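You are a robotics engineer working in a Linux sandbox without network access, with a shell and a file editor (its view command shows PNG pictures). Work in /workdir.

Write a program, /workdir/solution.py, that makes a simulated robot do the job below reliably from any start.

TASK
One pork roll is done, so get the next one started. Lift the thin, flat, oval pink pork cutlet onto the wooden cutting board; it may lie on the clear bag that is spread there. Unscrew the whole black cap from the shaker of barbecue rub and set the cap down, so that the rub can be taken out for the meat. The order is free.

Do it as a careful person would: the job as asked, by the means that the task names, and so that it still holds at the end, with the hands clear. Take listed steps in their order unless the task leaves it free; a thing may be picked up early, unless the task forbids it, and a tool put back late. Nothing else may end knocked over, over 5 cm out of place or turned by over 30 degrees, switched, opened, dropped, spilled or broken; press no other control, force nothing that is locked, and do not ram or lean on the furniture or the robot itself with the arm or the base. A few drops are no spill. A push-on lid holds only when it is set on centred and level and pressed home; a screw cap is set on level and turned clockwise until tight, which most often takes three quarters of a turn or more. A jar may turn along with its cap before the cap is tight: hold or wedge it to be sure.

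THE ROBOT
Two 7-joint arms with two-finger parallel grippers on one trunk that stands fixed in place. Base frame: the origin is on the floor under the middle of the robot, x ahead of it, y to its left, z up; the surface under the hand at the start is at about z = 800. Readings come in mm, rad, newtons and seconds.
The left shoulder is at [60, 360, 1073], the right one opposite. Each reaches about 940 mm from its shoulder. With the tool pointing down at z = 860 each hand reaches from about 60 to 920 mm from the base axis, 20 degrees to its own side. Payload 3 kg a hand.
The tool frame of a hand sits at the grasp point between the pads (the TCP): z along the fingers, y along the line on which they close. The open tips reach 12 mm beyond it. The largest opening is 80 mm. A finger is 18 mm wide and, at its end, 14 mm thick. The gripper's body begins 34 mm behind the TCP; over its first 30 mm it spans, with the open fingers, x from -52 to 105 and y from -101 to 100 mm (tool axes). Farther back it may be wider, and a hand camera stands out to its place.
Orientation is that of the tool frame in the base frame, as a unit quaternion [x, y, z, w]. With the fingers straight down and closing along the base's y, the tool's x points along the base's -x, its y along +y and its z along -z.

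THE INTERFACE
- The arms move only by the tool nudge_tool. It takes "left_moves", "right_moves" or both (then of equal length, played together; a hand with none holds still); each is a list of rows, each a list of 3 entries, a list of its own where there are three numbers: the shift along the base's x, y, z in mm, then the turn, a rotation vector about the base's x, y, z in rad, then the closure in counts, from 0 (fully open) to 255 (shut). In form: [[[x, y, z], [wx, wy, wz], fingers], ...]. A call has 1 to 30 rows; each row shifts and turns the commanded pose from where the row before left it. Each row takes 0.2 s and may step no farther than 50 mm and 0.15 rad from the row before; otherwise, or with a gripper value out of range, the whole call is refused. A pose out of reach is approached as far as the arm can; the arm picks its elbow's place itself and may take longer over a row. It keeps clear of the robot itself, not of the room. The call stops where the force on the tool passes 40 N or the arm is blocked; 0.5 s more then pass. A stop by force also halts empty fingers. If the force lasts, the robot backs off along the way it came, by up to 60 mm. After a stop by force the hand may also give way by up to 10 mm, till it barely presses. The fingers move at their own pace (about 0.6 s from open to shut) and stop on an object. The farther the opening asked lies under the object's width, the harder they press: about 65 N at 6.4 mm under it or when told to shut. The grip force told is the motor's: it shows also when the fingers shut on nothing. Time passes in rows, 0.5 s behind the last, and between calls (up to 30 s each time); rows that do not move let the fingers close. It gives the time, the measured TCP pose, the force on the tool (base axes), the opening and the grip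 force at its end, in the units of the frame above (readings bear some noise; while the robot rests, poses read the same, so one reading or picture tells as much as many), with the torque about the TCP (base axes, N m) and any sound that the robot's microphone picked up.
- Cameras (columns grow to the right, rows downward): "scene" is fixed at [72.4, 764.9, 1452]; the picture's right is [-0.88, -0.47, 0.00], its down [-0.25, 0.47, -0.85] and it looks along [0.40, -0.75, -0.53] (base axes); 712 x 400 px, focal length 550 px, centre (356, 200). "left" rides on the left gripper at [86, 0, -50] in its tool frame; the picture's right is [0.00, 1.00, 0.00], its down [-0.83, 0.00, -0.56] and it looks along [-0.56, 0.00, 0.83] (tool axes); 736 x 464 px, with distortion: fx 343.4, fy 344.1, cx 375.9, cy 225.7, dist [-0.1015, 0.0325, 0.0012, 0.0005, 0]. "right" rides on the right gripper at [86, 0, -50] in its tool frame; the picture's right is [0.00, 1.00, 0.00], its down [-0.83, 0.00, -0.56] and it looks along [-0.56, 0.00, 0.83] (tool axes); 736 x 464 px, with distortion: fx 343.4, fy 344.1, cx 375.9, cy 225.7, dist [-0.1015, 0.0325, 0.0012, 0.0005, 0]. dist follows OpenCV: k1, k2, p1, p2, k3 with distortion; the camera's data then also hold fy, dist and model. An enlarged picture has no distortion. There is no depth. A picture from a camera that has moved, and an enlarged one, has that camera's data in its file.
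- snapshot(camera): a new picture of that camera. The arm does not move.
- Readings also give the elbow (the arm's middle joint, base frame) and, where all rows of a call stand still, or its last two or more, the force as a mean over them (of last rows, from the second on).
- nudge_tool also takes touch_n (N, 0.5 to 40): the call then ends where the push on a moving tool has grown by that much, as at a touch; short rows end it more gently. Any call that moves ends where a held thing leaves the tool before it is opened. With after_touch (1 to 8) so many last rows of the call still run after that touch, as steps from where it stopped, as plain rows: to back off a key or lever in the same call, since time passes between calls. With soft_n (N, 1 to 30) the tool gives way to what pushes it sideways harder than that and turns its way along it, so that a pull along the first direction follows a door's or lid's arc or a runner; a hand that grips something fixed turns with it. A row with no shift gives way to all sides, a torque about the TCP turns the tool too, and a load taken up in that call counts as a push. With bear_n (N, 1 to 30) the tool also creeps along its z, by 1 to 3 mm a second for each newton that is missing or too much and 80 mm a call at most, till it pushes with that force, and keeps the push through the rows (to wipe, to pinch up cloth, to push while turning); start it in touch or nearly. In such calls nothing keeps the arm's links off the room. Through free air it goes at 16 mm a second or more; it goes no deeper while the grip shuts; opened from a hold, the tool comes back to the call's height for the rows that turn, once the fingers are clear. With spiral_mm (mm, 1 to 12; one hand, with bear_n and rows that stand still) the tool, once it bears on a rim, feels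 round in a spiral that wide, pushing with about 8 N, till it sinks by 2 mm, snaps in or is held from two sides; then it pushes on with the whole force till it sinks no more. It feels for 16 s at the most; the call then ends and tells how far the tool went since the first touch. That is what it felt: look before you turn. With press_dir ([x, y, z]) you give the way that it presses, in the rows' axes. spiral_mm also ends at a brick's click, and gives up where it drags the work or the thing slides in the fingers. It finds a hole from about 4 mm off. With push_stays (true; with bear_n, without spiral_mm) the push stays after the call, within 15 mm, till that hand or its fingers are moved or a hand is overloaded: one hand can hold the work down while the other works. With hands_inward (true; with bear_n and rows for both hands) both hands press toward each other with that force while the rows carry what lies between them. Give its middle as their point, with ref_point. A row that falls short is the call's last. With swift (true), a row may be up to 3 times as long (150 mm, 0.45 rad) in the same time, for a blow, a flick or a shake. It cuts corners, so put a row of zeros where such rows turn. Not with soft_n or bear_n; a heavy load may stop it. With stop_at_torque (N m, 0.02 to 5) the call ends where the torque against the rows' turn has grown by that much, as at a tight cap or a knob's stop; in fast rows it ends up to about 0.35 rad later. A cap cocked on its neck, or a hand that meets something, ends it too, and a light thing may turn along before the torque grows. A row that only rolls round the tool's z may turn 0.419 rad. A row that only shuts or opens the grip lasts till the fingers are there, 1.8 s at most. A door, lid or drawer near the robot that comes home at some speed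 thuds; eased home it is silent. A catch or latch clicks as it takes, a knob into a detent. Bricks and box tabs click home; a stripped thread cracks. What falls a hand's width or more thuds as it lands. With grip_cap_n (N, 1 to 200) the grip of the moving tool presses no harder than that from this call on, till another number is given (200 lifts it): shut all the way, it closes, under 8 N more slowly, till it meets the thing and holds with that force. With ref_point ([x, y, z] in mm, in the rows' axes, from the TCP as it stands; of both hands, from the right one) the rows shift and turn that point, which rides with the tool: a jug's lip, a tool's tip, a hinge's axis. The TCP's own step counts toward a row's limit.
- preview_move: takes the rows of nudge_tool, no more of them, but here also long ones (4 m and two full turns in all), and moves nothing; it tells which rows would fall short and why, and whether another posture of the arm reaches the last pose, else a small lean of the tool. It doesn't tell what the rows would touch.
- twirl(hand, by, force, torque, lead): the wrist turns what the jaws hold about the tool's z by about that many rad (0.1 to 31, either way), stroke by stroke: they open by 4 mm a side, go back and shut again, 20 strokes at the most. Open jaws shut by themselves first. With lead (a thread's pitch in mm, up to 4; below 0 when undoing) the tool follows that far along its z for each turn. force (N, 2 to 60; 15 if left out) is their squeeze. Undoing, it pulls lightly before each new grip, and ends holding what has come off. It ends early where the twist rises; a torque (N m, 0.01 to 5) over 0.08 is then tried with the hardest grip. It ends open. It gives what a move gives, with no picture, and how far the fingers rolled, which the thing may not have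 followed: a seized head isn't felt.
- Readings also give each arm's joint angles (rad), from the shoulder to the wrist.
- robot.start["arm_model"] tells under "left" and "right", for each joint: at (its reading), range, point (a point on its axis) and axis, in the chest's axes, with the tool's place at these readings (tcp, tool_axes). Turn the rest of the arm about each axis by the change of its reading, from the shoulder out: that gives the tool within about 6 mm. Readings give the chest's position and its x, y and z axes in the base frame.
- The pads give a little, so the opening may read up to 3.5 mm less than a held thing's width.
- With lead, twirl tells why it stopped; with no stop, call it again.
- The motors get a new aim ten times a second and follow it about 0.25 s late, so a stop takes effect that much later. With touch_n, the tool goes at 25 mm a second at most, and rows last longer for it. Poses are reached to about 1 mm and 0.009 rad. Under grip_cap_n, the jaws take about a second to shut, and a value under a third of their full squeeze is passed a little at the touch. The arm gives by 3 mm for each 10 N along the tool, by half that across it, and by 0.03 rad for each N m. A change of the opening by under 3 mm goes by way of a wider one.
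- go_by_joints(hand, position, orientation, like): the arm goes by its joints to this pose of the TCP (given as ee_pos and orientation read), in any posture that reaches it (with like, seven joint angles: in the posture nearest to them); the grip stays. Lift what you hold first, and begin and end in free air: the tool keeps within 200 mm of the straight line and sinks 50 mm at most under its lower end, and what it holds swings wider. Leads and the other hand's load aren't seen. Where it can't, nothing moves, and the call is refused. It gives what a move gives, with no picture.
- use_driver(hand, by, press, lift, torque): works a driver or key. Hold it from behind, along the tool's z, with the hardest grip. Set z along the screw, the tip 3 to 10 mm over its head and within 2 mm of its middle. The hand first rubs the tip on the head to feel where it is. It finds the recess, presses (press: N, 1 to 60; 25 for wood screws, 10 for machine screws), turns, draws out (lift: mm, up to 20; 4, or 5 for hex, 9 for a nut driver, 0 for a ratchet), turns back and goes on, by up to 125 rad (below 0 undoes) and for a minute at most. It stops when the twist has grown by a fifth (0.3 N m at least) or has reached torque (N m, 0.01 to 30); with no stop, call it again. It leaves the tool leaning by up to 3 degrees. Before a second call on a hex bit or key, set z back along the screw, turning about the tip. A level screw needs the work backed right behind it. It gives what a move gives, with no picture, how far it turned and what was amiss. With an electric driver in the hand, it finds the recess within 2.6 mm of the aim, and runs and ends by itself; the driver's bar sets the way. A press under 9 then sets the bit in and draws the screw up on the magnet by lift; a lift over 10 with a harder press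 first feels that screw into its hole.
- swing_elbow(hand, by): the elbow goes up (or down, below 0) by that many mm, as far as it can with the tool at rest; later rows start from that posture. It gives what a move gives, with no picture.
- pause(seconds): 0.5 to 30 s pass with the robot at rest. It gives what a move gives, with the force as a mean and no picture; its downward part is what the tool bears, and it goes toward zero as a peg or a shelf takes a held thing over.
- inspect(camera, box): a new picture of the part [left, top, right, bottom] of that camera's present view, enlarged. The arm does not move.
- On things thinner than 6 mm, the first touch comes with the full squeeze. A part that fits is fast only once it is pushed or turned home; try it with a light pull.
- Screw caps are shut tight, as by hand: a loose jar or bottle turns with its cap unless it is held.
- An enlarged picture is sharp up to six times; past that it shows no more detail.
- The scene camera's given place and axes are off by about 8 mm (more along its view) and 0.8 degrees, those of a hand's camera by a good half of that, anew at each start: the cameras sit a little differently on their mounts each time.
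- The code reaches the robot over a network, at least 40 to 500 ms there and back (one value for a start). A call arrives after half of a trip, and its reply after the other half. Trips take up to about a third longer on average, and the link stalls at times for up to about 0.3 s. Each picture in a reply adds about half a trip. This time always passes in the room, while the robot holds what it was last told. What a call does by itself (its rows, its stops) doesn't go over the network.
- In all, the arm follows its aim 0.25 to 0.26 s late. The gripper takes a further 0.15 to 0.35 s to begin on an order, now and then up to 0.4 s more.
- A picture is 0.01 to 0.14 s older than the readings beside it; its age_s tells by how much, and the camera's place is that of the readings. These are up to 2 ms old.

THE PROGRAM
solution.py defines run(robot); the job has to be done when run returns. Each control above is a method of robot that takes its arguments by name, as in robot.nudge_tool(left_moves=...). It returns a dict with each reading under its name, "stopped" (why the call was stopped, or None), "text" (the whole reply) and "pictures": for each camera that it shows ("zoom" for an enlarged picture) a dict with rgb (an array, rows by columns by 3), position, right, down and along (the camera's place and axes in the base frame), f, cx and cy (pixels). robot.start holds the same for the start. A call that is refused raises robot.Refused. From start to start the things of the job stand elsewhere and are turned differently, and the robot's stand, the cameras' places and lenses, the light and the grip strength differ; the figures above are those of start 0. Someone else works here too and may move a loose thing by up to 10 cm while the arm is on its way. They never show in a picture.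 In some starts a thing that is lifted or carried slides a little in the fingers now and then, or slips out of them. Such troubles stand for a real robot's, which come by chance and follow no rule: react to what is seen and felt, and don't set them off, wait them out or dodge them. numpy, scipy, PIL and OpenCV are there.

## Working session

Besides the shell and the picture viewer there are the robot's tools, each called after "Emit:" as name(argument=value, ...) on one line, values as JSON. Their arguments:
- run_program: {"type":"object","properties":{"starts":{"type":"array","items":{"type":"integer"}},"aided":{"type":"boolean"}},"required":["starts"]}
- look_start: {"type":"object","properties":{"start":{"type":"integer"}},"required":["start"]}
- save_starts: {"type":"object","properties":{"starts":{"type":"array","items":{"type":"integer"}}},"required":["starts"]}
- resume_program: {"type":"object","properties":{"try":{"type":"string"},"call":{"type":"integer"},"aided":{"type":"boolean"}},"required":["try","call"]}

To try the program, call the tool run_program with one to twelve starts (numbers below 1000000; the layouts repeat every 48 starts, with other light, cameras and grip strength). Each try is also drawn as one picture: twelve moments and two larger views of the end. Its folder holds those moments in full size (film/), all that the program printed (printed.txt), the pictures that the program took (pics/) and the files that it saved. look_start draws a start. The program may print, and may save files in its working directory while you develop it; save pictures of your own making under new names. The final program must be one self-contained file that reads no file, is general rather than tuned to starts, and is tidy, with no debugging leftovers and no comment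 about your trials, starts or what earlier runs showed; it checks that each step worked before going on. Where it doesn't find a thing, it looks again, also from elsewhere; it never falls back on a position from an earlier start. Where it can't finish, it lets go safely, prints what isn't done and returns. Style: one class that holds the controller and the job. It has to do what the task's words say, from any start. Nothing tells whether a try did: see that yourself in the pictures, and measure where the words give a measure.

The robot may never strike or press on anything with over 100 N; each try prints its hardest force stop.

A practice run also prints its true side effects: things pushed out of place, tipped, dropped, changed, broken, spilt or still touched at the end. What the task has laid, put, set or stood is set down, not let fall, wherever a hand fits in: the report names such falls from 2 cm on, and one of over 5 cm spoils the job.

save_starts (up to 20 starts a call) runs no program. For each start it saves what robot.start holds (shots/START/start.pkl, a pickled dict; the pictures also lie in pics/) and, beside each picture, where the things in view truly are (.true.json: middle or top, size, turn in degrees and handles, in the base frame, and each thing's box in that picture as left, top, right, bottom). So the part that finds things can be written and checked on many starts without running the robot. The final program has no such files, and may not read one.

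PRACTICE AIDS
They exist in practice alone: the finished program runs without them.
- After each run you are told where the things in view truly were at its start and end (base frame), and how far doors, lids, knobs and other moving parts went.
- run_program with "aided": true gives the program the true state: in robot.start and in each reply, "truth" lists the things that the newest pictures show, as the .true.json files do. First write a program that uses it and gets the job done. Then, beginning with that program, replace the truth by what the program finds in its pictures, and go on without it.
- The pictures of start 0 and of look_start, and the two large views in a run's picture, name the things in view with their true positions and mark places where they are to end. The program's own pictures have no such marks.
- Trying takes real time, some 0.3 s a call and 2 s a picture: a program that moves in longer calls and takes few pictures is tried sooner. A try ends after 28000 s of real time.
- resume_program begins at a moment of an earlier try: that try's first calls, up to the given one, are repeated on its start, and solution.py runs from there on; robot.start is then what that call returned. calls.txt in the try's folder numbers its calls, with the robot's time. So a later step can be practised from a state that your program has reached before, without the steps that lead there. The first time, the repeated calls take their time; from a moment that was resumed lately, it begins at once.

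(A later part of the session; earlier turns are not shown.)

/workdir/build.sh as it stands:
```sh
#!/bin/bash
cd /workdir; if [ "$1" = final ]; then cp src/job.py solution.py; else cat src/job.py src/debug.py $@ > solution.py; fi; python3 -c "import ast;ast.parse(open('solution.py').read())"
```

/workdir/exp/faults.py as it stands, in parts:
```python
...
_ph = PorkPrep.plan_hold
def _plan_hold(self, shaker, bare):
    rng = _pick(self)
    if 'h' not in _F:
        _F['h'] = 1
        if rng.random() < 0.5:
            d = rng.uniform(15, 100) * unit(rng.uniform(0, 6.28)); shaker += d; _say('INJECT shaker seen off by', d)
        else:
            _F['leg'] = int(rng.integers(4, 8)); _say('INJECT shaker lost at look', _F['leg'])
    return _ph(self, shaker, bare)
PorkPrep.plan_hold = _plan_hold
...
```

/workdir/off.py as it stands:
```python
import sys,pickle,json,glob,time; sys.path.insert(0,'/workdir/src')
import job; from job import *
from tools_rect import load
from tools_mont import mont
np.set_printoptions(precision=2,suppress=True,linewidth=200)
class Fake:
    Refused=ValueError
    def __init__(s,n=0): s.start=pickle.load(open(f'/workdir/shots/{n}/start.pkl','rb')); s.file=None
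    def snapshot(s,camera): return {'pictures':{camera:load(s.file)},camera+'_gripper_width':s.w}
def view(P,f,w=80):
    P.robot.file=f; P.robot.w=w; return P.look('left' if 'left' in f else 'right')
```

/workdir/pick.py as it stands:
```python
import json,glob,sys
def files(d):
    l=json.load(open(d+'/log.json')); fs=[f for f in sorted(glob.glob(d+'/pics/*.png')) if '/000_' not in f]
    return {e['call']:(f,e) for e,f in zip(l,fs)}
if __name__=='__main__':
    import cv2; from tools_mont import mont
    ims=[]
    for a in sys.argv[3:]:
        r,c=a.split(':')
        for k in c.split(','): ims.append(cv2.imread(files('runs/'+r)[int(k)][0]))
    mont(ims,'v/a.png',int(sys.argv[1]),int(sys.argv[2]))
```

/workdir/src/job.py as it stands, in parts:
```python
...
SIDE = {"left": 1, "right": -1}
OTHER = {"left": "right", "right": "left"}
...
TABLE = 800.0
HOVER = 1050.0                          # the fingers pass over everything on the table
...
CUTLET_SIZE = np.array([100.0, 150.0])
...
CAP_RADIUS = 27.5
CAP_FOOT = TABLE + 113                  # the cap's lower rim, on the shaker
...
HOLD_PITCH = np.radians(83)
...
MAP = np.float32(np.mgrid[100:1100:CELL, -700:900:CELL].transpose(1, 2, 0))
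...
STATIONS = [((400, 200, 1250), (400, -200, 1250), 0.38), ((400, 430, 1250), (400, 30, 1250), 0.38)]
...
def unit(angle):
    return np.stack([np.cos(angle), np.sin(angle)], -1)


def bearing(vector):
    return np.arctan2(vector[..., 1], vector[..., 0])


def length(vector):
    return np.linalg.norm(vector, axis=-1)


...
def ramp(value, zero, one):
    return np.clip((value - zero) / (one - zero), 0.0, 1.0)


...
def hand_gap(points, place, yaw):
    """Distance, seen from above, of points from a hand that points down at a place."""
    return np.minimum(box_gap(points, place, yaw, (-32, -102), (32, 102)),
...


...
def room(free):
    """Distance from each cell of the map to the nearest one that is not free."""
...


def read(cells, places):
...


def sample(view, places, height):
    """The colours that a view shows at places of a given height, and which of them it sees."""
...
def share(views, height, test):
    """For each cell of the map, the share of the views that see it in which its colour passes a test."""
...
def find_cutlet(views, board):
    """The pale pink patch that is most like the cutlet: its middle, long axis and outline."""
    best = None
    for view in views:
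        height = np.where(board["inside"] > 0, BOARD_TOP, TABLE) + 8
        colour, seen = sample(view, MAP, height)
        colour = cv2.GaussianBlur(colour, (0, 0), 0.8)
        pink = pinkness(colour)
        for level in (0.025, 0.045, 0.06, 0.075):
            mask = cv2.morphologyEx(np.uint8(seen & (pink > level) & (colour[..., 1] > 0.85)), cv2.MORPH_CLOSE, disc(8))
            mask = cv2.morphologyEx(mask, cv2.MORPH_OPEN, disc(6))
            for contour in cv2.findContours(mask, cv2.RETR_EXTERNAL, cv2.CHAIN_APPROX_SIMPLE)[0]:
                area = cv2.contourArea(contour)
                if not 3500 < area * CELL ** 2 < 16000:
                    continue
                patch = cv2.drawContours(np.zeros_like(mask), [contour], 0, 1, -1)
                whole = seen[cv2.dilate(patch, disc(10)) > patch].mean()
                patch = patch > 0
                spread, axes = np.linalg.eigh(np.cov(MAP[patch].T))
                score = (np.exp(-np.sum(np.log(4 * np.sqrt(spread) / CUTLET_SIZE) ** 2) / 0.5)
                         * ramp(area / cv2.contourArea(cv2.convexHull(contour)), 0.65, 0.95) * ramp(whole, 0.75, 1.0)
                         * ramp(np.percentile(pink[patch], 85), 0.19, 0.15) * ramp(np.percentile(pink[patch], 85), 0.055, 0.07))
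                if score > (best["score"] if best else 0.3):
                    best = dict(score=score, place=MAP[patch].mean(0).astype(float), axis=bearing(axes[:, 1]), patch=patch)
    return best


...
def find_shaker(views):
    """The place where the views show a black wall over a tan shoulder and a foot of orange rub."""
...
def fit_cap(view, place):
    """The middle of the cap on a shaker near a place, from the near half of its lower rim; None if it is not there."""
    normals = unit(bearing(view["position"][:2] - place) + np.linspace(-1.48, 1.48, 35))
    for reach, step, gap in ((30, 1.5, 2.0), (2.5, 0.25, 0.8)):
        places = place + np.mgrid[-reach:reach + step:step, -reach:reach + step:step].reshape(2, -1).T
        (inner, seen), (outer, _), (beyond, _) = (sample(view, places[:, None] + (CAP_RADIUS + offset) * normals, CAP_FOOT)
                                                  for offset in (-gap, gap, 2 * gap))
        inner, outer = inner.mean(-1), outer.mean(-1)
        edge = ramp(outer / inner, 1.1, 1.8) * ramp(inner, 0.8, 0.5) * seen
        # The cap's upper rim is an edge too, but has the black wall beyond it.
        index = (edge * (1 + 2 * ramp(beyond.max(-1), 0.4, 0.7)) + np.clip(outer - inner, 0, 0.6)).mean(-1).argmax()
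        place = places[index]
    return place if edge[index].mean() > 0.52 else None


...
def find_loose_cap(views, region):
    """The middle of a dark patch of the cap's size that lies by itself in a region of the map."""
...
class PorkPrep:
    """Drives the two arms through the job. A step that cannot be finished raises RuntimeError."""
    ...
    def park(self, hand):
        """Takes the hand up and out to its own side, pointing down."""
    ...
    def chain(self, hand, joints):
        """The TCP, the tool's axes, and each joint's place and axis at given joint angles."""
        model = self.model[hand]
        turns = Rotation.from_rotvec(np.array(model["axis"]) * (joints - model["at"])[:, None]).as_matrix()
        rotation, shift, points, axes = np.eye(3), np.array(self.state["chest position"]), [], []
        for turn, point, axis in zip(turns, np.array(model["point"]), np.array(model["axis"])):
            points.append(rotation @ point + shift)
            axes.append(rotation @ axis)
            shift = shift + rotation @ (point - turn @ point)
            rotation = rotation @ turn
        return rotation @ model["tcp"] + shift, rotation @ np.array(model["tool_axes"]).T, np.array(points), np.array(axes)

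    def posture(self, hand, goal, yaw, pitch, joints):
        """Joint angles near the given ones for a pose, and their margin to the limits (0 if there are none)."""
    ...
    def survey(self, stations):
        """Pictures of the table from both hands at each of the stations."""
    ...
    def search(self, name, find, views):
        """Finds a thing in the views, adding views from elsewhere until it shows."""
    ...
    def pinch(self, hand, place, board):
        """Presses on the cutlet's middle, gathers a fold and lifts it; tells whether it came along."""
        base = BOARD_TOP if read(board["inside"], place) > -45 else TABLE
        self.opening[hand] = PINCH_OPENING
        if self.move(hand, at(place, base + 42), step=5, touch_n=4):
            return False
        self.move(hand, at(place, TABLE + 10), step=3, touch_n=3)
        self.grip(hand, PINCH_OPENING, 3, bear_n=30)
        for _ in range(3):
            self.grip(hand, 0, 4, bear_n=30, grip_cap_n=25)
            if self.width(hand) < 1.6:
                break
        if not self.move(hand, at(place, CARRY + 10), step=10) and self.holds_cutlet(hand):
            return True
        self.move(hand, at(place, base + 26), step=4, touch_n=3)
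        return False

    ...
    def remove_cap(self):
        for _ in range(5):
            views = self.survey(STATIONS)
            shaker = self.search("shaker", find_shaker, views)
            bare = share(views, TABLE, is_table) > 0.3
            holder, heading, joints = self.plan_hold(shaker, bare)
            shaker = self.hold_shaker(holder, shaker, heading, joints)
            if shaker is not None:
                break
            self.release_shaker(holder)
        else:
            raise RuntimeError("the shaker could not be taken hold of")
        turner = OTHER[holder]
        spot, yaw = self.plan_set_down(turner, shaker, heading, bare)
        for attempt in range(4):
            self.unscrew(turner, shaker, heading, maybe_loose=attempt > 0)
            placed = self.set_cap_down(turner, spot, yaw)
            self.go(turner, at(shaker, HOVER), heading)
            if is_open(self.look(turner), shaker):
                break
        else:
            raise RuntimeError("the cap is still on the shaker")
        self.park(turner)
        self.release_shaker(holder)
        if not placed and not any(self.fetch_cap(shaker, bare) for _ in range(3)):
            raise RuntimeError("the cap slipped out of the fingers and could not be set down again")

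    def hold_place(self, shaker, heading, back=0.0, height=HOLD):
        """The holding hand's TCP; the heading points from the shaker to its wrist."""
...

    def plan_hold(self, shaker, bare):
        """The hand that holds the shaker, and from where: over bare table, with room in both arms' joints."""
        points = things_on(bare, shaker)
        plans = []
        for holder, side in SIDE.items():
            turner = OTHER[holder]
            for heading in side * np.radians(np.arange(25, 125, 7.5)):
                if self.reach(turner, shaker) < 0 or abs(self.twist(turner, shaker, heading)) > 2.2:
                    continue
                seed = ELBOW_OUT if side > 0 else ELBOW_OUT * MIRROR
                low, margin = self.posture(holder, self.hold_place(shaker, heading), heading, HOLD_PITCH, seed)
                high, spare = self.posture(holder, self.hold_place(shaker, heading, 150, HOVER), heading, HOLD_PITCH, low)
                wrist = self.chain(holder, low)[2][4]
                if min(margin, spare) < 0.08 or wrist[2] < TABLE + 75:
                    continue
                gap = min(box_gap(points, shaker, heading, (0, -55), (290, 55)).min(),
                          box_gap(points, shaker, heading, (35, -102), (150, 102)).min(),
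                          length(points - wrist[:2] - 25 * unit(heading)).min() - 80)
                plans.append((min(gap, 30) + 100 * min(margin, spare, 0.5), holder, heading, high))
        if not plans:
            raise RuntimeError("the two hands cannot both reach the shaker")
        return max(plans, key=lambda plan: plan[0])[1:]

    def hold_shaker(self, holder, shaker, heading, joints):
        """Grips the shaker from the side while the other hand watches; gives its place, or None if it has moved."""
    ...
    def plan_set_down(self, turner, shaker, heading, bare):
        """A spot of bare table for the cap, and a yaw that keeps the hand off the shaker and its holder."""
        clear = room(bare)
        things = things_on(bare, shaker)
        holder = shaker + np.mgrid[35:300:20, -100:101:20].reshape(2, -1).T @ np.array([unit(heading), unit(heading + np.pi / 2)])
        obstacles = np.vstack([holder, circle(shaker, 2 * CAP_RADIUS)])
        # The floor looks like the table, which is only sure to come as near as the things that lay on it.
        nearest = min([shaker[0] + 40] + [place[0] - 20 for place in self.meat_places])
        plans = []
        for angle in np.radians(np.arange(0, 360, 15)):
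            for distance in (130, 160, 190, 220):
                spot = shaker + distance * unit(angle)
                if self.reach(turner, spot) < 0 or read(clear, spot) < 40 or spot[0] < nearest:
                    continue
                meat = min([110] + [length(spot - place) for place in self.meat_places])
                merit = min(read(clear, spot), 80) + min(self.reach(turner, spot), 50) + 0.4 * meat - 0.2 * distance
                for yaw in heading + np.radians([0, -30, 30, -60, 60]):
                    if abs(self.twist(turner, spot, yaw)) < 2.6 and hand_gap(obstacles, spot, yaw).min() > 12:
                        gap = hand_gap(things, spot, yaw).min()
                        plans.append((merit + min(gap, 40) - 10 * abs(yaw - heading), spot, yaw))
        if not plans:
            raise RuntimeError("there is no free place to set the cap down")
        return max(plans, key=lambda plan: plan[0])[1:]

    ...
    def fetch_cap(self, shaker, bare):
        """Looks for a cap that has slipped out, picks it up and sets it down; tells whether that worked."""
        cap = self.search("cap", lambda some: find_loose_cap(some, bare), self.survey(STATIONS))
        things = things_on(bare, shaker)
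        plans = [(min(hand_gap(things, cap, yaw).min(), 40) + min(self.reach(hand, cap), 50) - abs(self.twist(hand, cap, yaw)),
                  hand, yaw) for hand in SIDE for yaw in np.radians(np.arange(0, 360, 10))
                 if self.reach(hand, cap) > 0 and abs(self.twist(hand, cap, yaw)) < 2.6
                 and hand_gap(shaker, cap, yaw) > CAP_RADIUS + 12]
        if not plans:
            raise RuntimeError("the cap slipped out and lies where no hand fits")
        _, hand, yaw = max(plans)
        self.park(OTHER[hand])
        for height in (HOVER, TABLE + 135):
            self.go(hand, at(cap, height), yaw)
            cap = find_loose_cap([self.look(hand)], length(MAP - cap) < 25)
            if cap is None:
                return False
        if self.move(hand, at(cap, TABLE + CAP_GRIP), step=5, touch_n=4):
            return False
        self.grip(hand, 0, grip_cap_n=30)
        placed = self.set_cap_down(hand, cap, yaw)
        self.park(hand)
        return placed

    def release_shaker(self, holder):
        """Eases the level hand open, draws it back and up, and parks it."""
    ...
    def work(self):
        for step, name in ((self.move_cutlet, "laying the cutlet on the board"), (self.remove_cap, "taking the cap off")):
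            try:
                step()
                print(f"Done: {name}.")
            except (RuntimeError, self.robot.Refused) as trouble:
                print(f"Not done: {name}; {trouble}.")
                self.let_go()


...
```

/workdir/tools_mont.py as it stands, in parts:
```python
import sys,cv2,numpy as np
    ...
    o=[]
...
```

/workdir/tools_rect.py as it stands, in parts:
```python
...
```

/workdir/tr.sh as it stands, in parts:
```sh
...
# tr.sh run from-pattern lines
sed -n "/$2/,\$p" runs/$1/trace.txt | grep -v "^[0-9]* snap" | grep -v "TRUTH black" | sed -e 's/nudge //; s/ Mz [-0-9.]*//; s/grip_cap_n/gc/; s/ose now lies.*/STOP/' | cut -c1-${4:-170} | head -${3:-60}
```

```bash
cd /workdir; for n in 145 146 150 153 156 162 167 170; do echo == $n; grep -E "INJECT|^< (plan_carry|approach|pinch|hold_shaker|set_cap_down|fetch_cap|plan_set_down)|TRUTH (pounded|barbecue rub)|is_open" runs/025_start$n/trace.txt | grep -v "^   TRUTH pounded.*8[3-9][0-9].0\] \S* \S* \S*$" | sed -e 's/TRUTH pounded pork cutlet.*->/cutlet/; s/TRUTH barbecue rub shaker.*->/shaker/; s/\.0//g; s/ None$//' | tr '\n' ';' | sed 's/;  */; /g' | cut -c1-1100; echo; sed -n '/INJECT cap/,$p' runs/025_start$n/trace.txt | grep "TRUTH black" | sed -e 's/.*-> //; s/\.0//g; s/ None//' | tr '\n' ';' | cut -c1-400; echo; done
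```

```text
== 145
INJECT cutlet seen off by [-48.9 -10.6];INJECT shaker seen off by [-72.6 -12.9];


== 146
< plan_carry ['left', [676, 318], 4.72];< approach [406.3, 248.9]; cutlet [402, 253, 807] None None 818;< pinch True;INJECT cutlet slip at 0.38779226804596356; cutlet [509, 281, 804] None None 810;< plan_carry ['left', [676, 318], 4.92];< approach [516.6, 278]; cutlet [513, 281, 806] None None 821;< pinch True; cutlet [670, 320, 827] None None 837; cutlet [668, 320, 824] None None 830;INJECT shaker seen off by [ 23.8 -83.7];< hold_shaker;< hold_shaker [296.2, 104.5];< plan_set_down [[337.7, -50], 1.35];INJECT cap slip at 0.4;< set_cap_down False; is_open -> True;< set_cap_down True;< fetch_cap True;

[323, -195, 837] 36 133;[360, -267, 825] 160 146;[362, -262, 825] 153 144;[362, -261, 845] 153 144;[360, -262, 845] 153 144;[362, -262, 847] 153 144;[362, -262, 825] 153 144;[362, -267, 825] 158 147;

== 150
< plan_carry ['left', [728, 176], 3.85];< approach [455.6, 52.4]; cutlet [453, 49, 808] None None 819;< pinch True;INJECT cutlet slip at 0.8316131356571883; cutlet [676, 154, 824] None None 831; cutlet [671, 160, 824] None None 830;INJECT shaker lost at look 6;< hold_shaker; shaker [310, 52, 866] -5 0;< hold_shaker [310.5, 50.9];< plan_set_down [[390.5, 189.4], -19];INJECT cap slip at 0;< set_cap_down False; is_open -> False;< set_cap_down True; is_open -> True;

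[315, 51, 937] -51 21;[312, 52, 936] -51 18;[312, 51, 940] -51 18;[313, 51, 943] -51 18;[313, 50, 947] -51 18;[314, 51, 953] -51 18;[314, 51, 964] -51 18;[314, 51, 982] -51 18;[392, 191, 984] -19 18;[390, 190, 844] -19 18;[389, 189, 819] -19 18;[399, 193, 811] -15 0;

== 153
INJECT cutlet seen off by [59.1 34.3];< plan_carry ['right', [682, -92], 1.59];< approach;< plan_carry ['right', [682, -92], 2.29];< approach [398.2, -94.6]; cutlet [400, -95, 806] None None 819;< pinch True;INJECT cutlet slip at 0.6622867056589079; cutlet [591, -89, 824] None None 830;< plan_carry ['left', [704, 22], 5.12];< approach [588.3, -92]; cutlet [593, -92, 829] None None 844;< pinch True; cutlet [706, 27, 826] None None 838; cutlet [709, 27, 824] None None 830;INJECT shaker seen off by [  3.3 -44.2];< hold_shaker;< hold_shaker [261.5, -89];< plan_set_down [[395.9, -223.4], 1.61]; shaker [262, -89, 867] 39 0;INJECT cap slip at 0;< set_cap_down False; is_open -> False;< set_cap_down True; is_open -> True;

[262, -93, 936] -3 19;[261, -90, 932] -4 10;[261, -90, 934] -4 10;[261, -90, 936] -4 10;[261, -90, 938] -4 10;[260, -90, 940] -4 10;[261, -90, 944] -4 10;[260, -90, 949] -4 10;[260, -90, 959] -4 10;[260, -90, 979] -4 10;[396, -227, 976] 61 7;[395, -224, 838] 62 7;[397, -227, 815] 62 7;[395, -232, 811] 66 0;

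== 156
< plan_carry ['left', [680, 356], 42];< approach [398.9, 303.4]; cutlet [402, 302, 806] None None 819;< pinch True;INJECT cutlet slip at 0.8103437967842322; cutlet [619, 356, 825] None None 831; cutlet [599, 368, 824] None None 830;INJECT shaker lost at look 6;< hold_shaker; shaker [318, 223, 866] 8 0;< hold_shaker [318.9, 224.9];< plan_set_down [[368.1, 41.3], 0.31]; shaker [317, 224, 866] 7 0;INJECT cap slip at 0.25;< set_cap_down False; is_open -> True;

[375, 193, 828] -175 90;[365, 192, 828] -173 90;

== 162
INJECT cutlet seen off by [-11.6  41.8];< plan_carry ['left', [776, 312], 4.71];< approach;< plan_carry ['left', [776, 312], 4.72];< approach [499.2, 205.5]; cutlet [503, 202, 804] None None 812;< pinch True;INJECT cutlet slip at 0.5127219107391305; cutlet [636, 259, 812] None None 830;< plan_carry ['left', [778, 312], 4.78];< approach [636.2, 255.3]; cutlet [632, 259, 812] None None 828; cutlet [631, 259, 805] None None 822;< pinch True; cutlet [770, 315, 825] None None 832; cutlet [754, 314, 824] None None 830;INJECT shaker lost at look 6;< hold_shaker; shaker [396, 74, 866] -45 0;< hold_shaker [395.9, 73.6];< plan_set_down [[445.1, -109.9], 0.83];INJECT cap slip at 0;< set_cap_down False; is_open -> False;< set_cap_down True; is_open -> True;

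[399, 73, 938] -105 14;[396, 73, 928] -121 0;[396, 74, 930] -121 0;[397, 73, 933] -121 0;[397, 73, 935] -121 0;[397, 73, 939] -121 0;[396, 73, 945] -121 0;[396, 73, 955] -121 0;[396, 73, 975] -121 0;[446, -108, 974] -90 1;[445, -111, 838] -90 1;[445, -108, 812] -90 1;

== 167
< plan_carry ['left', [730, 172], 4.71];< approach [450.8, 51.3]; cutlet [451, 52, 807] None None 817;< pinch True;INJECT cutlet slip at 0.5790393227017225; cutlet [604, 124, 818] None None 836;< plan_carry ['left', [756, 178], 4.74];< approach [607.7, 118.7]; cutlet [603, 121, 818] None None 835;< pinch True; cutlet [746, 183, 828] None None 841; cutlet [746, 184, 824] None None 830;INJECT shaker seen off by [  6.  -43.4];< hold_shaker;< hold_shaker [275, -89.4];< plan_set_down [[388.1, -202.5], 1.88]; shaker [277, -87, 866] 122 0;INJECT cap slip at 0.4;< set_cap_down False; is_open -> True;

[325, -171, 826] -71 143;[316, -175, 825] -85 147;

== 170
< plan_carry ['left', [728, 260], 4.89];< approach [446.7, 155.9]; cutlet [453, 152, 805] None None 814;< pinch True;INJECT cutlet slip at 0.521422094178162; cutlet [587, 208, 813] None None 829;< plan_carry ['left', [738, 262], 4.74];< approach [586.1, 204.4]; cutlet [585, 208, 813] None None 827; cutlet [579, 208, 806] None None 815;< pinch True; cutlet [729, 266, 825] None None 832; cutlet [713, 267, 824] None None 830;INJECT shaker lost at look 6;< hold_shaker; shaker [498, 39, 866] -3 0;< hold_shaker [498.2, 38.6];< plan_set_down [[433.2, -74], 0.7];INJECT cap slip at 0.12;< set_cap_down False; is_open -> True;< fetch_cap False;< fetch_cap False;< fetch_cap False;

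[334, -53, 828] 31 90;
```

```bash
cd /workdir; sed -n '/INJECT cap/,$p' runs/025_start170/trace.txt | grep -v "^[0-9]* snap" | sed -e 's/nudge //; s/grip_cap_n/gc/; s/ose now lies.*/STOP/; s/ F \[.*\] Mz \S*//' | cut -c1-130 | grep -v "12[45].\..\] " | head -50; cat exp/kin.py | head -40
```

```text
INJECT cap slip at 0.12
   TRUTH black sifter cap [490.0, 25.0, 976.0] -> [334.0, -53.0, 828.0] 31.0 90 None
173 334.7 right [490.2, 25.1, 985.8] [-228.8    0.1] w 79.7 g 0.1 mg 0.98   
174 336.5 right [490.1, 25.1, 985.8] [-228.8    0.1] w 0.0 g 51.5 mg 0.98   
> set_cap_down
175 338.3 right [490.0, 25.1, 985.8] [-228.8    0.1] w 80.2 g 0.0 mg 0.98   
176 339.5 right [489.9, 24.7, 1051.2] [-228.8    0.1] w 80.2 g 0.0 mg 1.05   
< set_cap_down False
177 341.2 right [499.8, 38.2, 1048.3] [-260.1    0.1] w 80.2 g 0.1 mg 1.12   
   is_open -> True
179 346.1 right [401.3, -520.1, 1221.2] [ 0.2 -0.3] w 80.2 g 0.1 mg 0.8   
> release_shaker
180 347.3 left [497.7, 41.1, 858.7] [-260.1   83.1] w 52.7 g 10.4 mg 0.66 {'gc': 8}  
181 349.1 left [497.7, 41.1, 858.7] [-260.1   83.1] w 57.8 g 0.1 mg 0.66   
182 350.4 left [497.7, 41.1, 858.7] [-260.1   83.1] w 79.5 g 0.1 mg 0.66   
183 352.0 left [490.1, 86.0, 866.3] [-260.    83.1] w 79.5 g 0.1 mg 0.59   
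184 354.2 left [477.6, 153.5, 1049.9] [-260.   83.] w 79.5 g 0.0 mg 0.39   
185 357.5 go_by left [399.8, 520.1, 1220.2] [ 0.1 -0.2] w 79.5 g 0.0 mg 0.79   
< release_shaker None
> fetch_cap
   find_loose_cap -> [588.0, 664.0]
195 375.7 right [399.3, -520.1, 1219.1] [ 0.1 -0.2] w 80.2 g 0.1 mg 0.79   
196 378.9 left [588.5, 665.5, 1047.4] [80.2  0.1] w 79.5 g 0.1 mg 1.17   
   find_loose_cap -> None
< fetch_cap False
> fetch_cap
   find_loose_cap -> [588.0, 666.0]
206 397.2 right [398.2, -518.5, 1216.2] [0.1 0. ] w 80.2 g 0.1 mg 0.78   
207 398.1 right [400.4, -520.6, 1220.1] [-0.2  0. ] w 80.2 g 0.1 mg 0.8   
208 402.3 left [587.7, 667.1, 1050.6] [89.8  0.3] w 79.5 g 0.0 mg 1.05   
   find_loose_cap -> None
< fetch_cap False
> fetch_cap
   find_loose_cap -> [588.0, 666.0]
219 421.2 right [400.0, -516.4, 1220.2] [0.2 0.1] w 80.2 g 0.1 mg 0.79   
220 425.3 left [585.2, 664.8, 1049.6] [89.9  0.3] w 79.5 g 0.0 mg 1.06   
   find_loose_cap -> None
< fetch_cap False
> let_go
222 427.7 right [399.5, -516.5, 1220.4] [0.2 0.1] w 80.2 g 0.1 mg 0.79   
223 428.7 right [400.0, -520.4, 1219.5] [-0.3 -0.3] w 80.2 g 0.0 mg 0.79   
224 429.7 left [584.8, 665.1, 1049.7] [89.9  0.2] w 79.5 g 0.1 mg 1.06   
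225 433.1 left [402.4, 518.4, 1219.1] [-0.1 -0.3] w 79.5 g 0.1 mg 0.79   
< let_go None
class Arm:
    def __init__(s,m,chest):
        s.at=np.array(m['at']); s.lo,s.hi=np.array(m['range']).T
        s.pt=np.array(m['point'])+chest; s.ax=np.array(m['axis']); s.ax/=np.linalg.norm(s.ax,axis=1)[:,None]
        s.tcp=np.array(m['tcp'])+chest; s.R=Rot.from_matrix(np.array(m['tool_axes']).T).as_matrix()
    def fk(s,q):
        turns=Rot.from_rotvec(s.ax*(np.array(q)-s.at)[:,None]).as_matrix()
        R=np.eye(3); t=np.zeros(3); P=[];A=[]
        for T,p,a in zip(turns,s.pt,s.ax):
            P.append(R@p+t); A.append(R@a); t=t+R@(p-T@p); R=R@T
        return R@s.tcp+t,R@s.R,np.array(P),np.array(A)
    def ik(s,p,R,q0,n=60):
        q=np.array(q0,float)
        for _ in range(n):
            x,M,P,A=s.fk(q)
            e=np.r_[(p-x)/300,Rot.from_matrix(R@M.T).as_rotvec()]
            if np.linalg.norm(e)<1e-3: return q
            J=np.vstack([np.cross(A,x-P).T/300,A.T])
            dq=J.T@np.linalg.solve(J@J.T+1e-3*np.eye(6),e)
            q=np.clip(q+dq*min(1,.5/np.abs(dq).max()),s.lo+.02,s.hi-.02)
        return None
    def margin(s,q): return np.minimum(q-s.lo,s.hi-q).min()
def side(az,th):
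    z=np.array([np.cos(az)*np.cos(th),np.sin(az)*np.cos(th),-np.sin(th)]); y=np.array([np.sin(az),-np.cos(az),0]); return np.column_stack([np.cross(y,z),y,z])
```

```bash
cd /workdir; cat t8.py; cat > t15.py <<'EOF'
from off import *
from pick import files
import re
rng=np.random.default_rng(0)
for d in sorted(glob.glob('runs/020_*')+glob.glob('runs/019_*'))[::2]:
    F=files(d); P=PorkPrep(Fake(0)); T=open(d+'/trace.txt').read()
    cs=sorted(F)
    views=[view(P,F[c][0]) for c in cs[10:14]]
    sh=find_shaker(views); bare=share(views,TABLE,is_table)>0.3
    cut=np.array([float(x) for x in re.findall(r"find_cutlet -> .*?'place': \[(.*?), (.*?)\]",T)[0]])
    P.meat_places=[cut]
    # take the shaker's own smear out
    n,lab=cv2.connectedComponents(np.uint8(~bare)); own=lab==read(lab,sh)
    bare=bare|(own&(length(MAP-sh)<130))
    bad=[];cnt=0
    for k in range(14):
        s=sh+rng.uniform(30,100)*unit(rng.uniform(0,6.28))
        if s[0]<cut[0]-215+35 or read(room(bare),s)<30: continue
        cnt+=1
        try:
            h,hd,_=P.plan_hold(s,bare); P.plan_set_down(OTHER[h],s,hd,bare&(length(MAP-s)>45))
        except RuntimeError as e: bad.append((s.round().tolist(),str(e)[:14]))
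    print(d[5:],sh,cnt,bad)
EOF
timeout 550 python3 t15.py
```

```text
from off import *
import os
for s in (1,6,9,12,17,19,22,24,26,27):
    d=f'runs/015_start{s}'; l=json.load(open(d+'/log.json')); fs=[f for f in sorted(glob.glob(d+'/pics/*.png')) if '/000_' not in f]
    P=PorkPrep(Fake(s)); 
    idx=[i for i,e in enumerate(l) if e['tcp'][2]>1240][-4:]
    V=[view(P,fs[i]) for i in idx]; bare=share(V,TABLE,is_table)>.3; k=find_shaker(V)
    c=np.array(l[6]['truth']['pounded pork cutlet']['centre'][:2]); P.meat_places=[c]
    h,hd,q=P.plan_hold(k,bare); sp,y=P.plan_set_down(OTHER[h],k,hd,bare)
    print(s,'cutlet',c,'shaker',k,h,np.degrees(hd).round(),'spot',sp.round(),'rel cutlet',(sp-c).round(),np.degrees(y).round(),'clear',read(room(bare),sp).round(),'gap',hand_gap(things_on(bare,k),sp,y).min().round(),'reach',P.reach(OTHER[h],sp).round())
019_start48 [356. -56.] 14 []
019_start64 [348. -36.] 14 []
019_start68 [312. -64.] 13 []
019_start71 [276. -92.] 13 []
019_start76 [528.  24.] 11 []
019_start78 [296.  44.] 11 []
020_start102 [316.  52.] 10 []
020_start108 [332. 244.] 14 []
020_start118 [ 272. -152.] 4 []
020_start122 [500.  40.] 11 []
020_start97 [220. 172.] 8 []
```

```bash
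cd /workdir; python3 - <<'EOF'
p='src/job.py'; s=open(p).read()
def rep(a,b):
    global s
    assert s.count(a)==1,(s.count(a),a)
    s=s.replace(a,b)
rep('''        for _ in range(5):
            views = self.survey(STATIONS)
            shaker = self.search("shaker", find_shaker, views)
            bare = share(views, TABLE, is_table) > 0.3
            holder, heading, joints = self.plan_hold(shaker, bare)
            shaker = self.hold_shaker(holder, shaker, heading, joints)
            if shaker is not None:
                break
            self.release_shaker(holder)
''','''        blocked = []
        for _ in range(5):
            views = self.survey(STATIONS)
            shaker = self.search("shaker", find_shaker, views)
            bare = share(views, TABLE, is_table) > 0.3
            holder, heading, joints = self.plan_hold(shaker, bare, blocked)
            try:
                shaker = self.hold_shaker(holder, shaker, heading, joints)
            except (RuntimeError, self.robot.Refused):
                shaker = None
                blocked.append(heading)
            if shaker is not None:
                break
            self.park(OTHER[holder])
            self.release_shaker(holder)
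''')
rep("    def plan_hold(self, shaker, bare):","    def plan_hold(self, shaker, bare, blocked):")
rep('''                plans.append((min(gap, 30) + 100 * min(margin, spare, 0.5), holder, heading, high))
''','''                tried = sum(abs(heading - other) < 0.3 for other in blocked)
                plans.append((min(gap, 30) + 100 * min(margin, spare, 0.5) - 40 * tried, holder, heading, high))
''')
rep('''        cap = self.search("cap", lambda some: find_loose_cap(some, bare), self.survey(STATIONS))
''','''        region = (room(bare) > 15) & (length(MAP - shaker) < 400)
        cap = self.search("cap", lambda some: find_loose_cap(some, region), self.survey(STATIONS))
''')
open(p,'w').write(s)
p='exp/faults.py'; s=open(p).read()
s=s.replace("def _plan_hold(self, shaker, bare):","def _plan_hold(self, shaker, bare, blocked):").replace("_ph(self, shaker, bare)","_ph(self, shaker, bare, blocked)")
open(p,'w').write(s)
EOF
sed -n '/# The cap$/,$p' src/job.py | head -75; sed -n '/INJECT shaker/,$p' runs/025_start145/trace.txt | cut -c1-200 | head -30
```

```text
    # The cap

    def remove_cap(self):
        blocked = []
        for _ in range(5):
            views = self.survey(STATIONS)
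            shaker = self.search("shaker", find_shaker, views)
            bare = share(views, TABLE, is_table) > 0.3
            holder, heading, joints = self.plan_hold(shaker, bare, blocked)
            try:
                shaker = self.hold_shaker(holder, shaker, heading, joints)
            except (RuntimeError, self.robot.Refused):
                shaker = None
                blocked.append(heading)
            if shaker is not None:
                break
            self.park(OTHER[holder])
            self.release_shaker(holder)
        else:
            raise RuntimeError("the shaker could not be taken hold of")
        turner = OTHER[holder]
        spot, yaw = self.plan_set_down(turner, shaker, heading, bare)
        for attempt in range(4):
            self.unscrew(turner, shaker, heading, maybe_loose=attempt > 0)
            placed = self.set_cap_down(turner, spot, yaw)
            self.go(turner, at(shaker, HOVER), heading)
            if is_open(self.look(turner), shaker):
                break
        else:
            raise RuntimeError("the cap is still on the shaker")
        self.park(turner)
        self.release_shaker(holder)
        if not placed and not any(self.fetch_cap(shaker, bare) for _ in range(3)):
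            raise RuntimeError("the cap slipped out of the fingers and could not be set down again")

    def hold_place(self, shaker, heading, back=0.0, height=HOLD):
        """The holding hand's TCP; the heading points from the shaker to its wrist."""
        return at(shaker + (back + 3) * unit(heading), height)

    def plan_hold(self, shaker, bare, blocked):
        """The hand that holds the shaker, and from where: over bare table, with room in both arms' joints."""
        points = things_on(bare, shaker)
        plans = []
        for holder, side in SIDE.items():
            turner = OTHER[holder]
            for heading in side * np.radians(np.arange(25, 125, 7.5)):
                if self.reach(turner, shaker) < 0 or abs(self.twist(turner, shaker, heading)) > 2.2:
                    continue
                seed = ELBOW_OUT if side > 0 else ELBOW_OUT * MIRROR
                low, margin = self.posture(holder, self.hold_place(shaker, heading), heading, HOLD_PITCH, seed)
                high, spare = self.posture(holder, self.hold_place(shaker, heading, 150, HOVER), heading, HOLD_PITCH, low)
                wrist = self.chain(holder, low)[2][4]
                if min(margin, spare) < 0.08 or wrist[2] < TABLE + 75:
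                    continue
                gap = min(box_gap(points, shaker, heading, (0, -55), (290, 55)).min(),
                          box_gap(points, shaker, heading, (35, -102), (150, 102)).min(),
                          length(points - wrist[:2] - 25 * unit(heading)).min() - 80)
                tried = sum(abs(heading - other) < 0.3 for other in blocked)
                plans.append((min(gap, 30) + 100 * min(margin, spare, 0.5) - 40 * tried, holder, heading, high))
        if not plans:
            raise RuntimeError("the two hands cannot both reach the shaker")
        return max(plans, key=lambda plan: plan[0])[1:]

    def hold_shaker(self, holder, shaker, heading, joints):
        """Grips the shaker from the side while the other hand watches; gives its place, or None if it has moved."""
        turner = OTHER[holder]
        self.park(turner)
        self.swing(holder, self.hold_place(shaker, heading, 150, HOVER), heading, HOLD_PITCH, joints)
        # Seen from opposite sides, the errors of the camera's mount cancel.
        twist = self.twist(turner, shaker, heading)
        middle = heading - twist + np.clip(twist, -1, 1)
        sightings = []
        for yaw in (middle - np.pi / 2, middle + np.pi / 2, heading):
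            self.go(turner, at(shaker, HOVER), yaw)
            sightings.append(fit_cap(self.look(turner), shaker))
INJECT shaker seen off by [-72.6 -12.9]
> plan_hold
< plan_hold ['left', 0.44, [0.2, -0.04, -0.12, 2.47, 0.58, 2.06, 0.38]]
> hold_shaker
26 47.5 nudge right [398.7, -519.1, 1219.4] [-0.5 -0.1] w 80.0 g 0.1 F [0.0, 0.2, -0.7] Mz -0.03 mg 0.8   
27 49.5 go_by left [278.2, 219.4, 1050.4] [24.9 83.1] w 80.2 g 0.0 F [0.1, -0.1, -0.3] Mz 0.0 mg 0.57   
28 53.8 nudge right [141.0, 156.2, 1053.0] [-20.7   0.1] w 80.0 g 0.0 F [0.6, -0.1, 0.8] Mz -0.01 mg 0.4   
29 snap right
   fit_cap -> None
30 55.9 nudge right [139.8, 155.2, 1051.7] [-3.   0.2] w 80.0 g 0.2 F [0.6, 0.5, 0.1] Mz 0.02 mg 0.71  stopped in row 4 (left hand): the arm was blocked (arm near the other  
> let_go
31 56.9 nudge right [139.8, 155.2, 1051.7] [-3.1  0.2] w 80.0 g 0.1 F [0.13, -0.23, 0.12] Mz 0.01 mg 0.71   
32 61.3 nudge right [399.6, -521.3, 1221.7] [-0.1 -0. ] w 80.0 g 0.0 F [1.1, -0.1, -0.1] Mz 0.02 mg 0.8   
> release_shaker
33 62.3 nudge left [278.1, 219.9, 1050.5] [25.  83.1] w 80.2 g 0.0 F [-0.25, -0.07, -0.07] Mz 0.01 mg 0.57   
34 64.6 go_by left [399.9, 520.4, 1219.6] [0.1 0. ] w 80.2 g 0.1 F [-0.6, 0.1, -0.4] Mz 0.01 mg 0.79   
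< release_shaker None
< let_go None
```

```bash
cd /workdir; python3 - <<'EOF'
import ast,re,collections
s=open('src/job.py').read(); t=ast.parse(s)
names=[n.name for n in ast.walk(t) if isinstance(n,(ast.FunctionDef,ast.ClassDef))]+[x.id for n in t.body if isinstance(n,ast.Assign) for x in n.targets]
print('unused:',[n for n in names if len(re.findall(r'\b'+n+r'\b',s))<2])
print('long lines:',[(i+1,len(l)) for i,l in enumerate(s.split('\n')) if len(l)>120])
print(len(s.split('\n')))
EOF
grep -n "#" src/job.py | cut -c1-150
```

```text
unused: ['run', '__init__']
long lines: [(185, 128), (187, 123), (242, 123), (385, 123), (591, 122), (668, 130), (709, 127), (758, 122)]
769
15:REACH = (295.0, 795.0)                  # of a hand that points down, from its shoulder
16:ELBOW_OUT = np.array([0.4, 0.6, 0.2, 2.3, 1.6, 1.3, 0.3])       # left arm with a level hand
20:HOVER = 1050.0                          # the fingers pass over everything on the table
24:CUTLET_WEIGHT = 0.9                     # N
25:CARRY = BOARD_TOP + 66                  # the cutlet's drooping rim clears the board
28:CAP_FOOT = TABLE + 113                  # the cap's lower rim, on the shaker
29:CAP_GRIP = 22.0                         # the TCP over that rim
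30:HOLD = TABLE + 58                       # where the shaker's body is held
32:STROKE = 1.1                            # the most that a hand can turn over the holding hand
33:THREAD_RISE = 0.52                      # of the cap in one stroke
34:GIVE = np.array([0.25, 0.25, 0.45])     # of the two arms together, in mm for each N
36:CELL = 2.0                              # the table seen from above, cell by cell
39:# Places of the left and of the right hand, and their pitch, from which the table is looked over.
246:        # The cap's upper rim is an edge too, but has the black wall beyond it.
281:    # Readings and moves
373:    # The arm's model
401:    # Looking
442:    # The cutlet
541:    # The cap
609:        # Seen from opposite sides, the errors of the camera's mount cancel.
670:        # The floor looks like the table, which is only sure to come as near as the things that lay on it.
741:    # The job
```

```bash
cd /workdir; python3 - <<'EOF'
p='src/job.py'; s=open(p).read()
def rep(a,b):
    global s
    assert s.count(a)==1,(s.count(a),a)
    s=s.replace(a,b)
rep('''                score = (np.exp(-np.sum(np.log(4 * np.sqrt(spread) / CUTLET_SIZE) ** 2) / 0.5)
                         * ramp(area / cv2.contourArea(cv2.convexHull(contour)), 0.65, 0.95) * ramp(whole, 0.75, 1.0)
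                         * ramp(np.percentile(pink[patch], 85), 0.19, 0.15) * ramp(np.percentile(pink[patch], 85), 0.055, 0.07))
                if score > (best["score"] if best else 0.3):
                    best = dict(score=score, place=MAP[patch].mean(0).astype(float), axis=bearing(axes[:, 1]), patch=patch)
''','''                tone = np.percentile(pink[patch], 85)
                score = (np.exp(-np.sum(np.log(4 * np.sqrt(spread) / CUTLET_SIZE) ** 2) / 0.5)
                         * ramp(area / cv2.contourArea(cv2.convexHull(contour)), 0.65, 0.95) * ramp(whole, 0.75, 1.0)
                         * ramp(tone, 0.19, 0.15) * ramp(tone, 0.055, 0.07))
                if score > (best["score"] if best else 0.3):
                    middle = MAP[patch].mean(0).astype(float)
                    best = dict(score=score, place=middle, axis=bearing(axes[:, 1]), patch=patch)
''')
rep('''        (inner, seen), (outer, _), (beyond, _) = (sample(view, places[:, None] + (CAP_RADIUS + offset) * normals, CAP_FOOT)
                                                  for offset in (-gap, gap, 2 * gap))
''','''        (inner, seen), (outer, _), (beyond, _) = (
            sample(view, places[:, None] + (CAP_RADIUS + offset) * normals, CAP_FOOT) for offset in (-gap, gap, 2 * gap))
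'''.replace("(CAP_RADIUS + offset)","(CAP_RADIUS + out)").replace("for offset in","for out in"))
rep('''        return rotation @ model["tcp"] + shift, rotation @ np.array(model["tool_axes"]).T, np.array(points), np.array(axes)
''','''        tcp, tool = rotation @ model["tcp"] + shift, rotation @ np.array(model["tool_axes"]).T
        return tcp, tool, np.array(points), np.array(axes)
''')
rep('''                high, spare = self.posture(holder, self.hold_place(shaker, heading, 150, HOVER), heading, HOLD_PITCH, low)
''','''                ready = self.hold_place(shaker, heading, 150, HOVER)
                high, spare = self.posture(holder, ready, heading, HOLD_PITCH, low)
''')
rep('''        holder = shaker + np.mgrid[35:300:20, -100:101:20].reshape(2, -1).T @ np.array([unit(heading), unit(heading + np.pi / 2)])
''','''        axes = np.array([unit(heading), unit(heading + np.pi / 2)])
        holder = shaker + np.mgrid[35:300:20, -100:101:20].reshape(2, -1).T @ axes
''')
rep('''        plans = [(min(hand_gap(things, cap, yaw).min(), 40) + min(self.reach(hand, cap), 50) - abs(self.twist(hand, cap, yaw)),
                  hand, yaw) for hand in SIDE for yaw in np.radians(np.arange(0, 360, 10))
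                 if self.reach(hand, cap) > 0 and abs(self.twist(hand, cap, yaw)) < 2.6
                 and hand_gap(shaker, cap, yaw) > CAP_RADIUS + 12]
''','''        plans = []
        for hand in SIDE:
            for yaw in np.radians(np.arange(0, 360, 10)):
                reach, twist = self.reach(hand, cap), abs(self.twist(hand, cap, yaw))
                if reach > 0 and twist < 2.6 and hand_gap(shaker, cap, yaw) > CAP_RADIUS + 12:
                    plans.append((min(hand_gap(things, cap, yaw).min(), 40) + min(reach, 50) - twist, hand, yaw))
''')
rep('''        for step, name in ((self.move_cutlet, "laying the cutlet on the board"), (self.remove_cap, "taking the cap off")):
''','''        steps = {"laying the cutlet on the board": self.move_cutlet, "taking the cap off": self.remove_cap}
        for name, step in steps.items():
''')
rep('''        if not placed and not any(self.fetch_cap(shaker, bare) for _ in range(3)):
''','''        if not placed and not any(self.fetch_cap(shaker, bare) for _ in range(3)):
''')
open(p,'w').write(s)
print([(i+1,len(l)) for i,l in enumerate(s.split('\n')) if len(l)>120])
EOF
./build.sh
```

```text
[]
```

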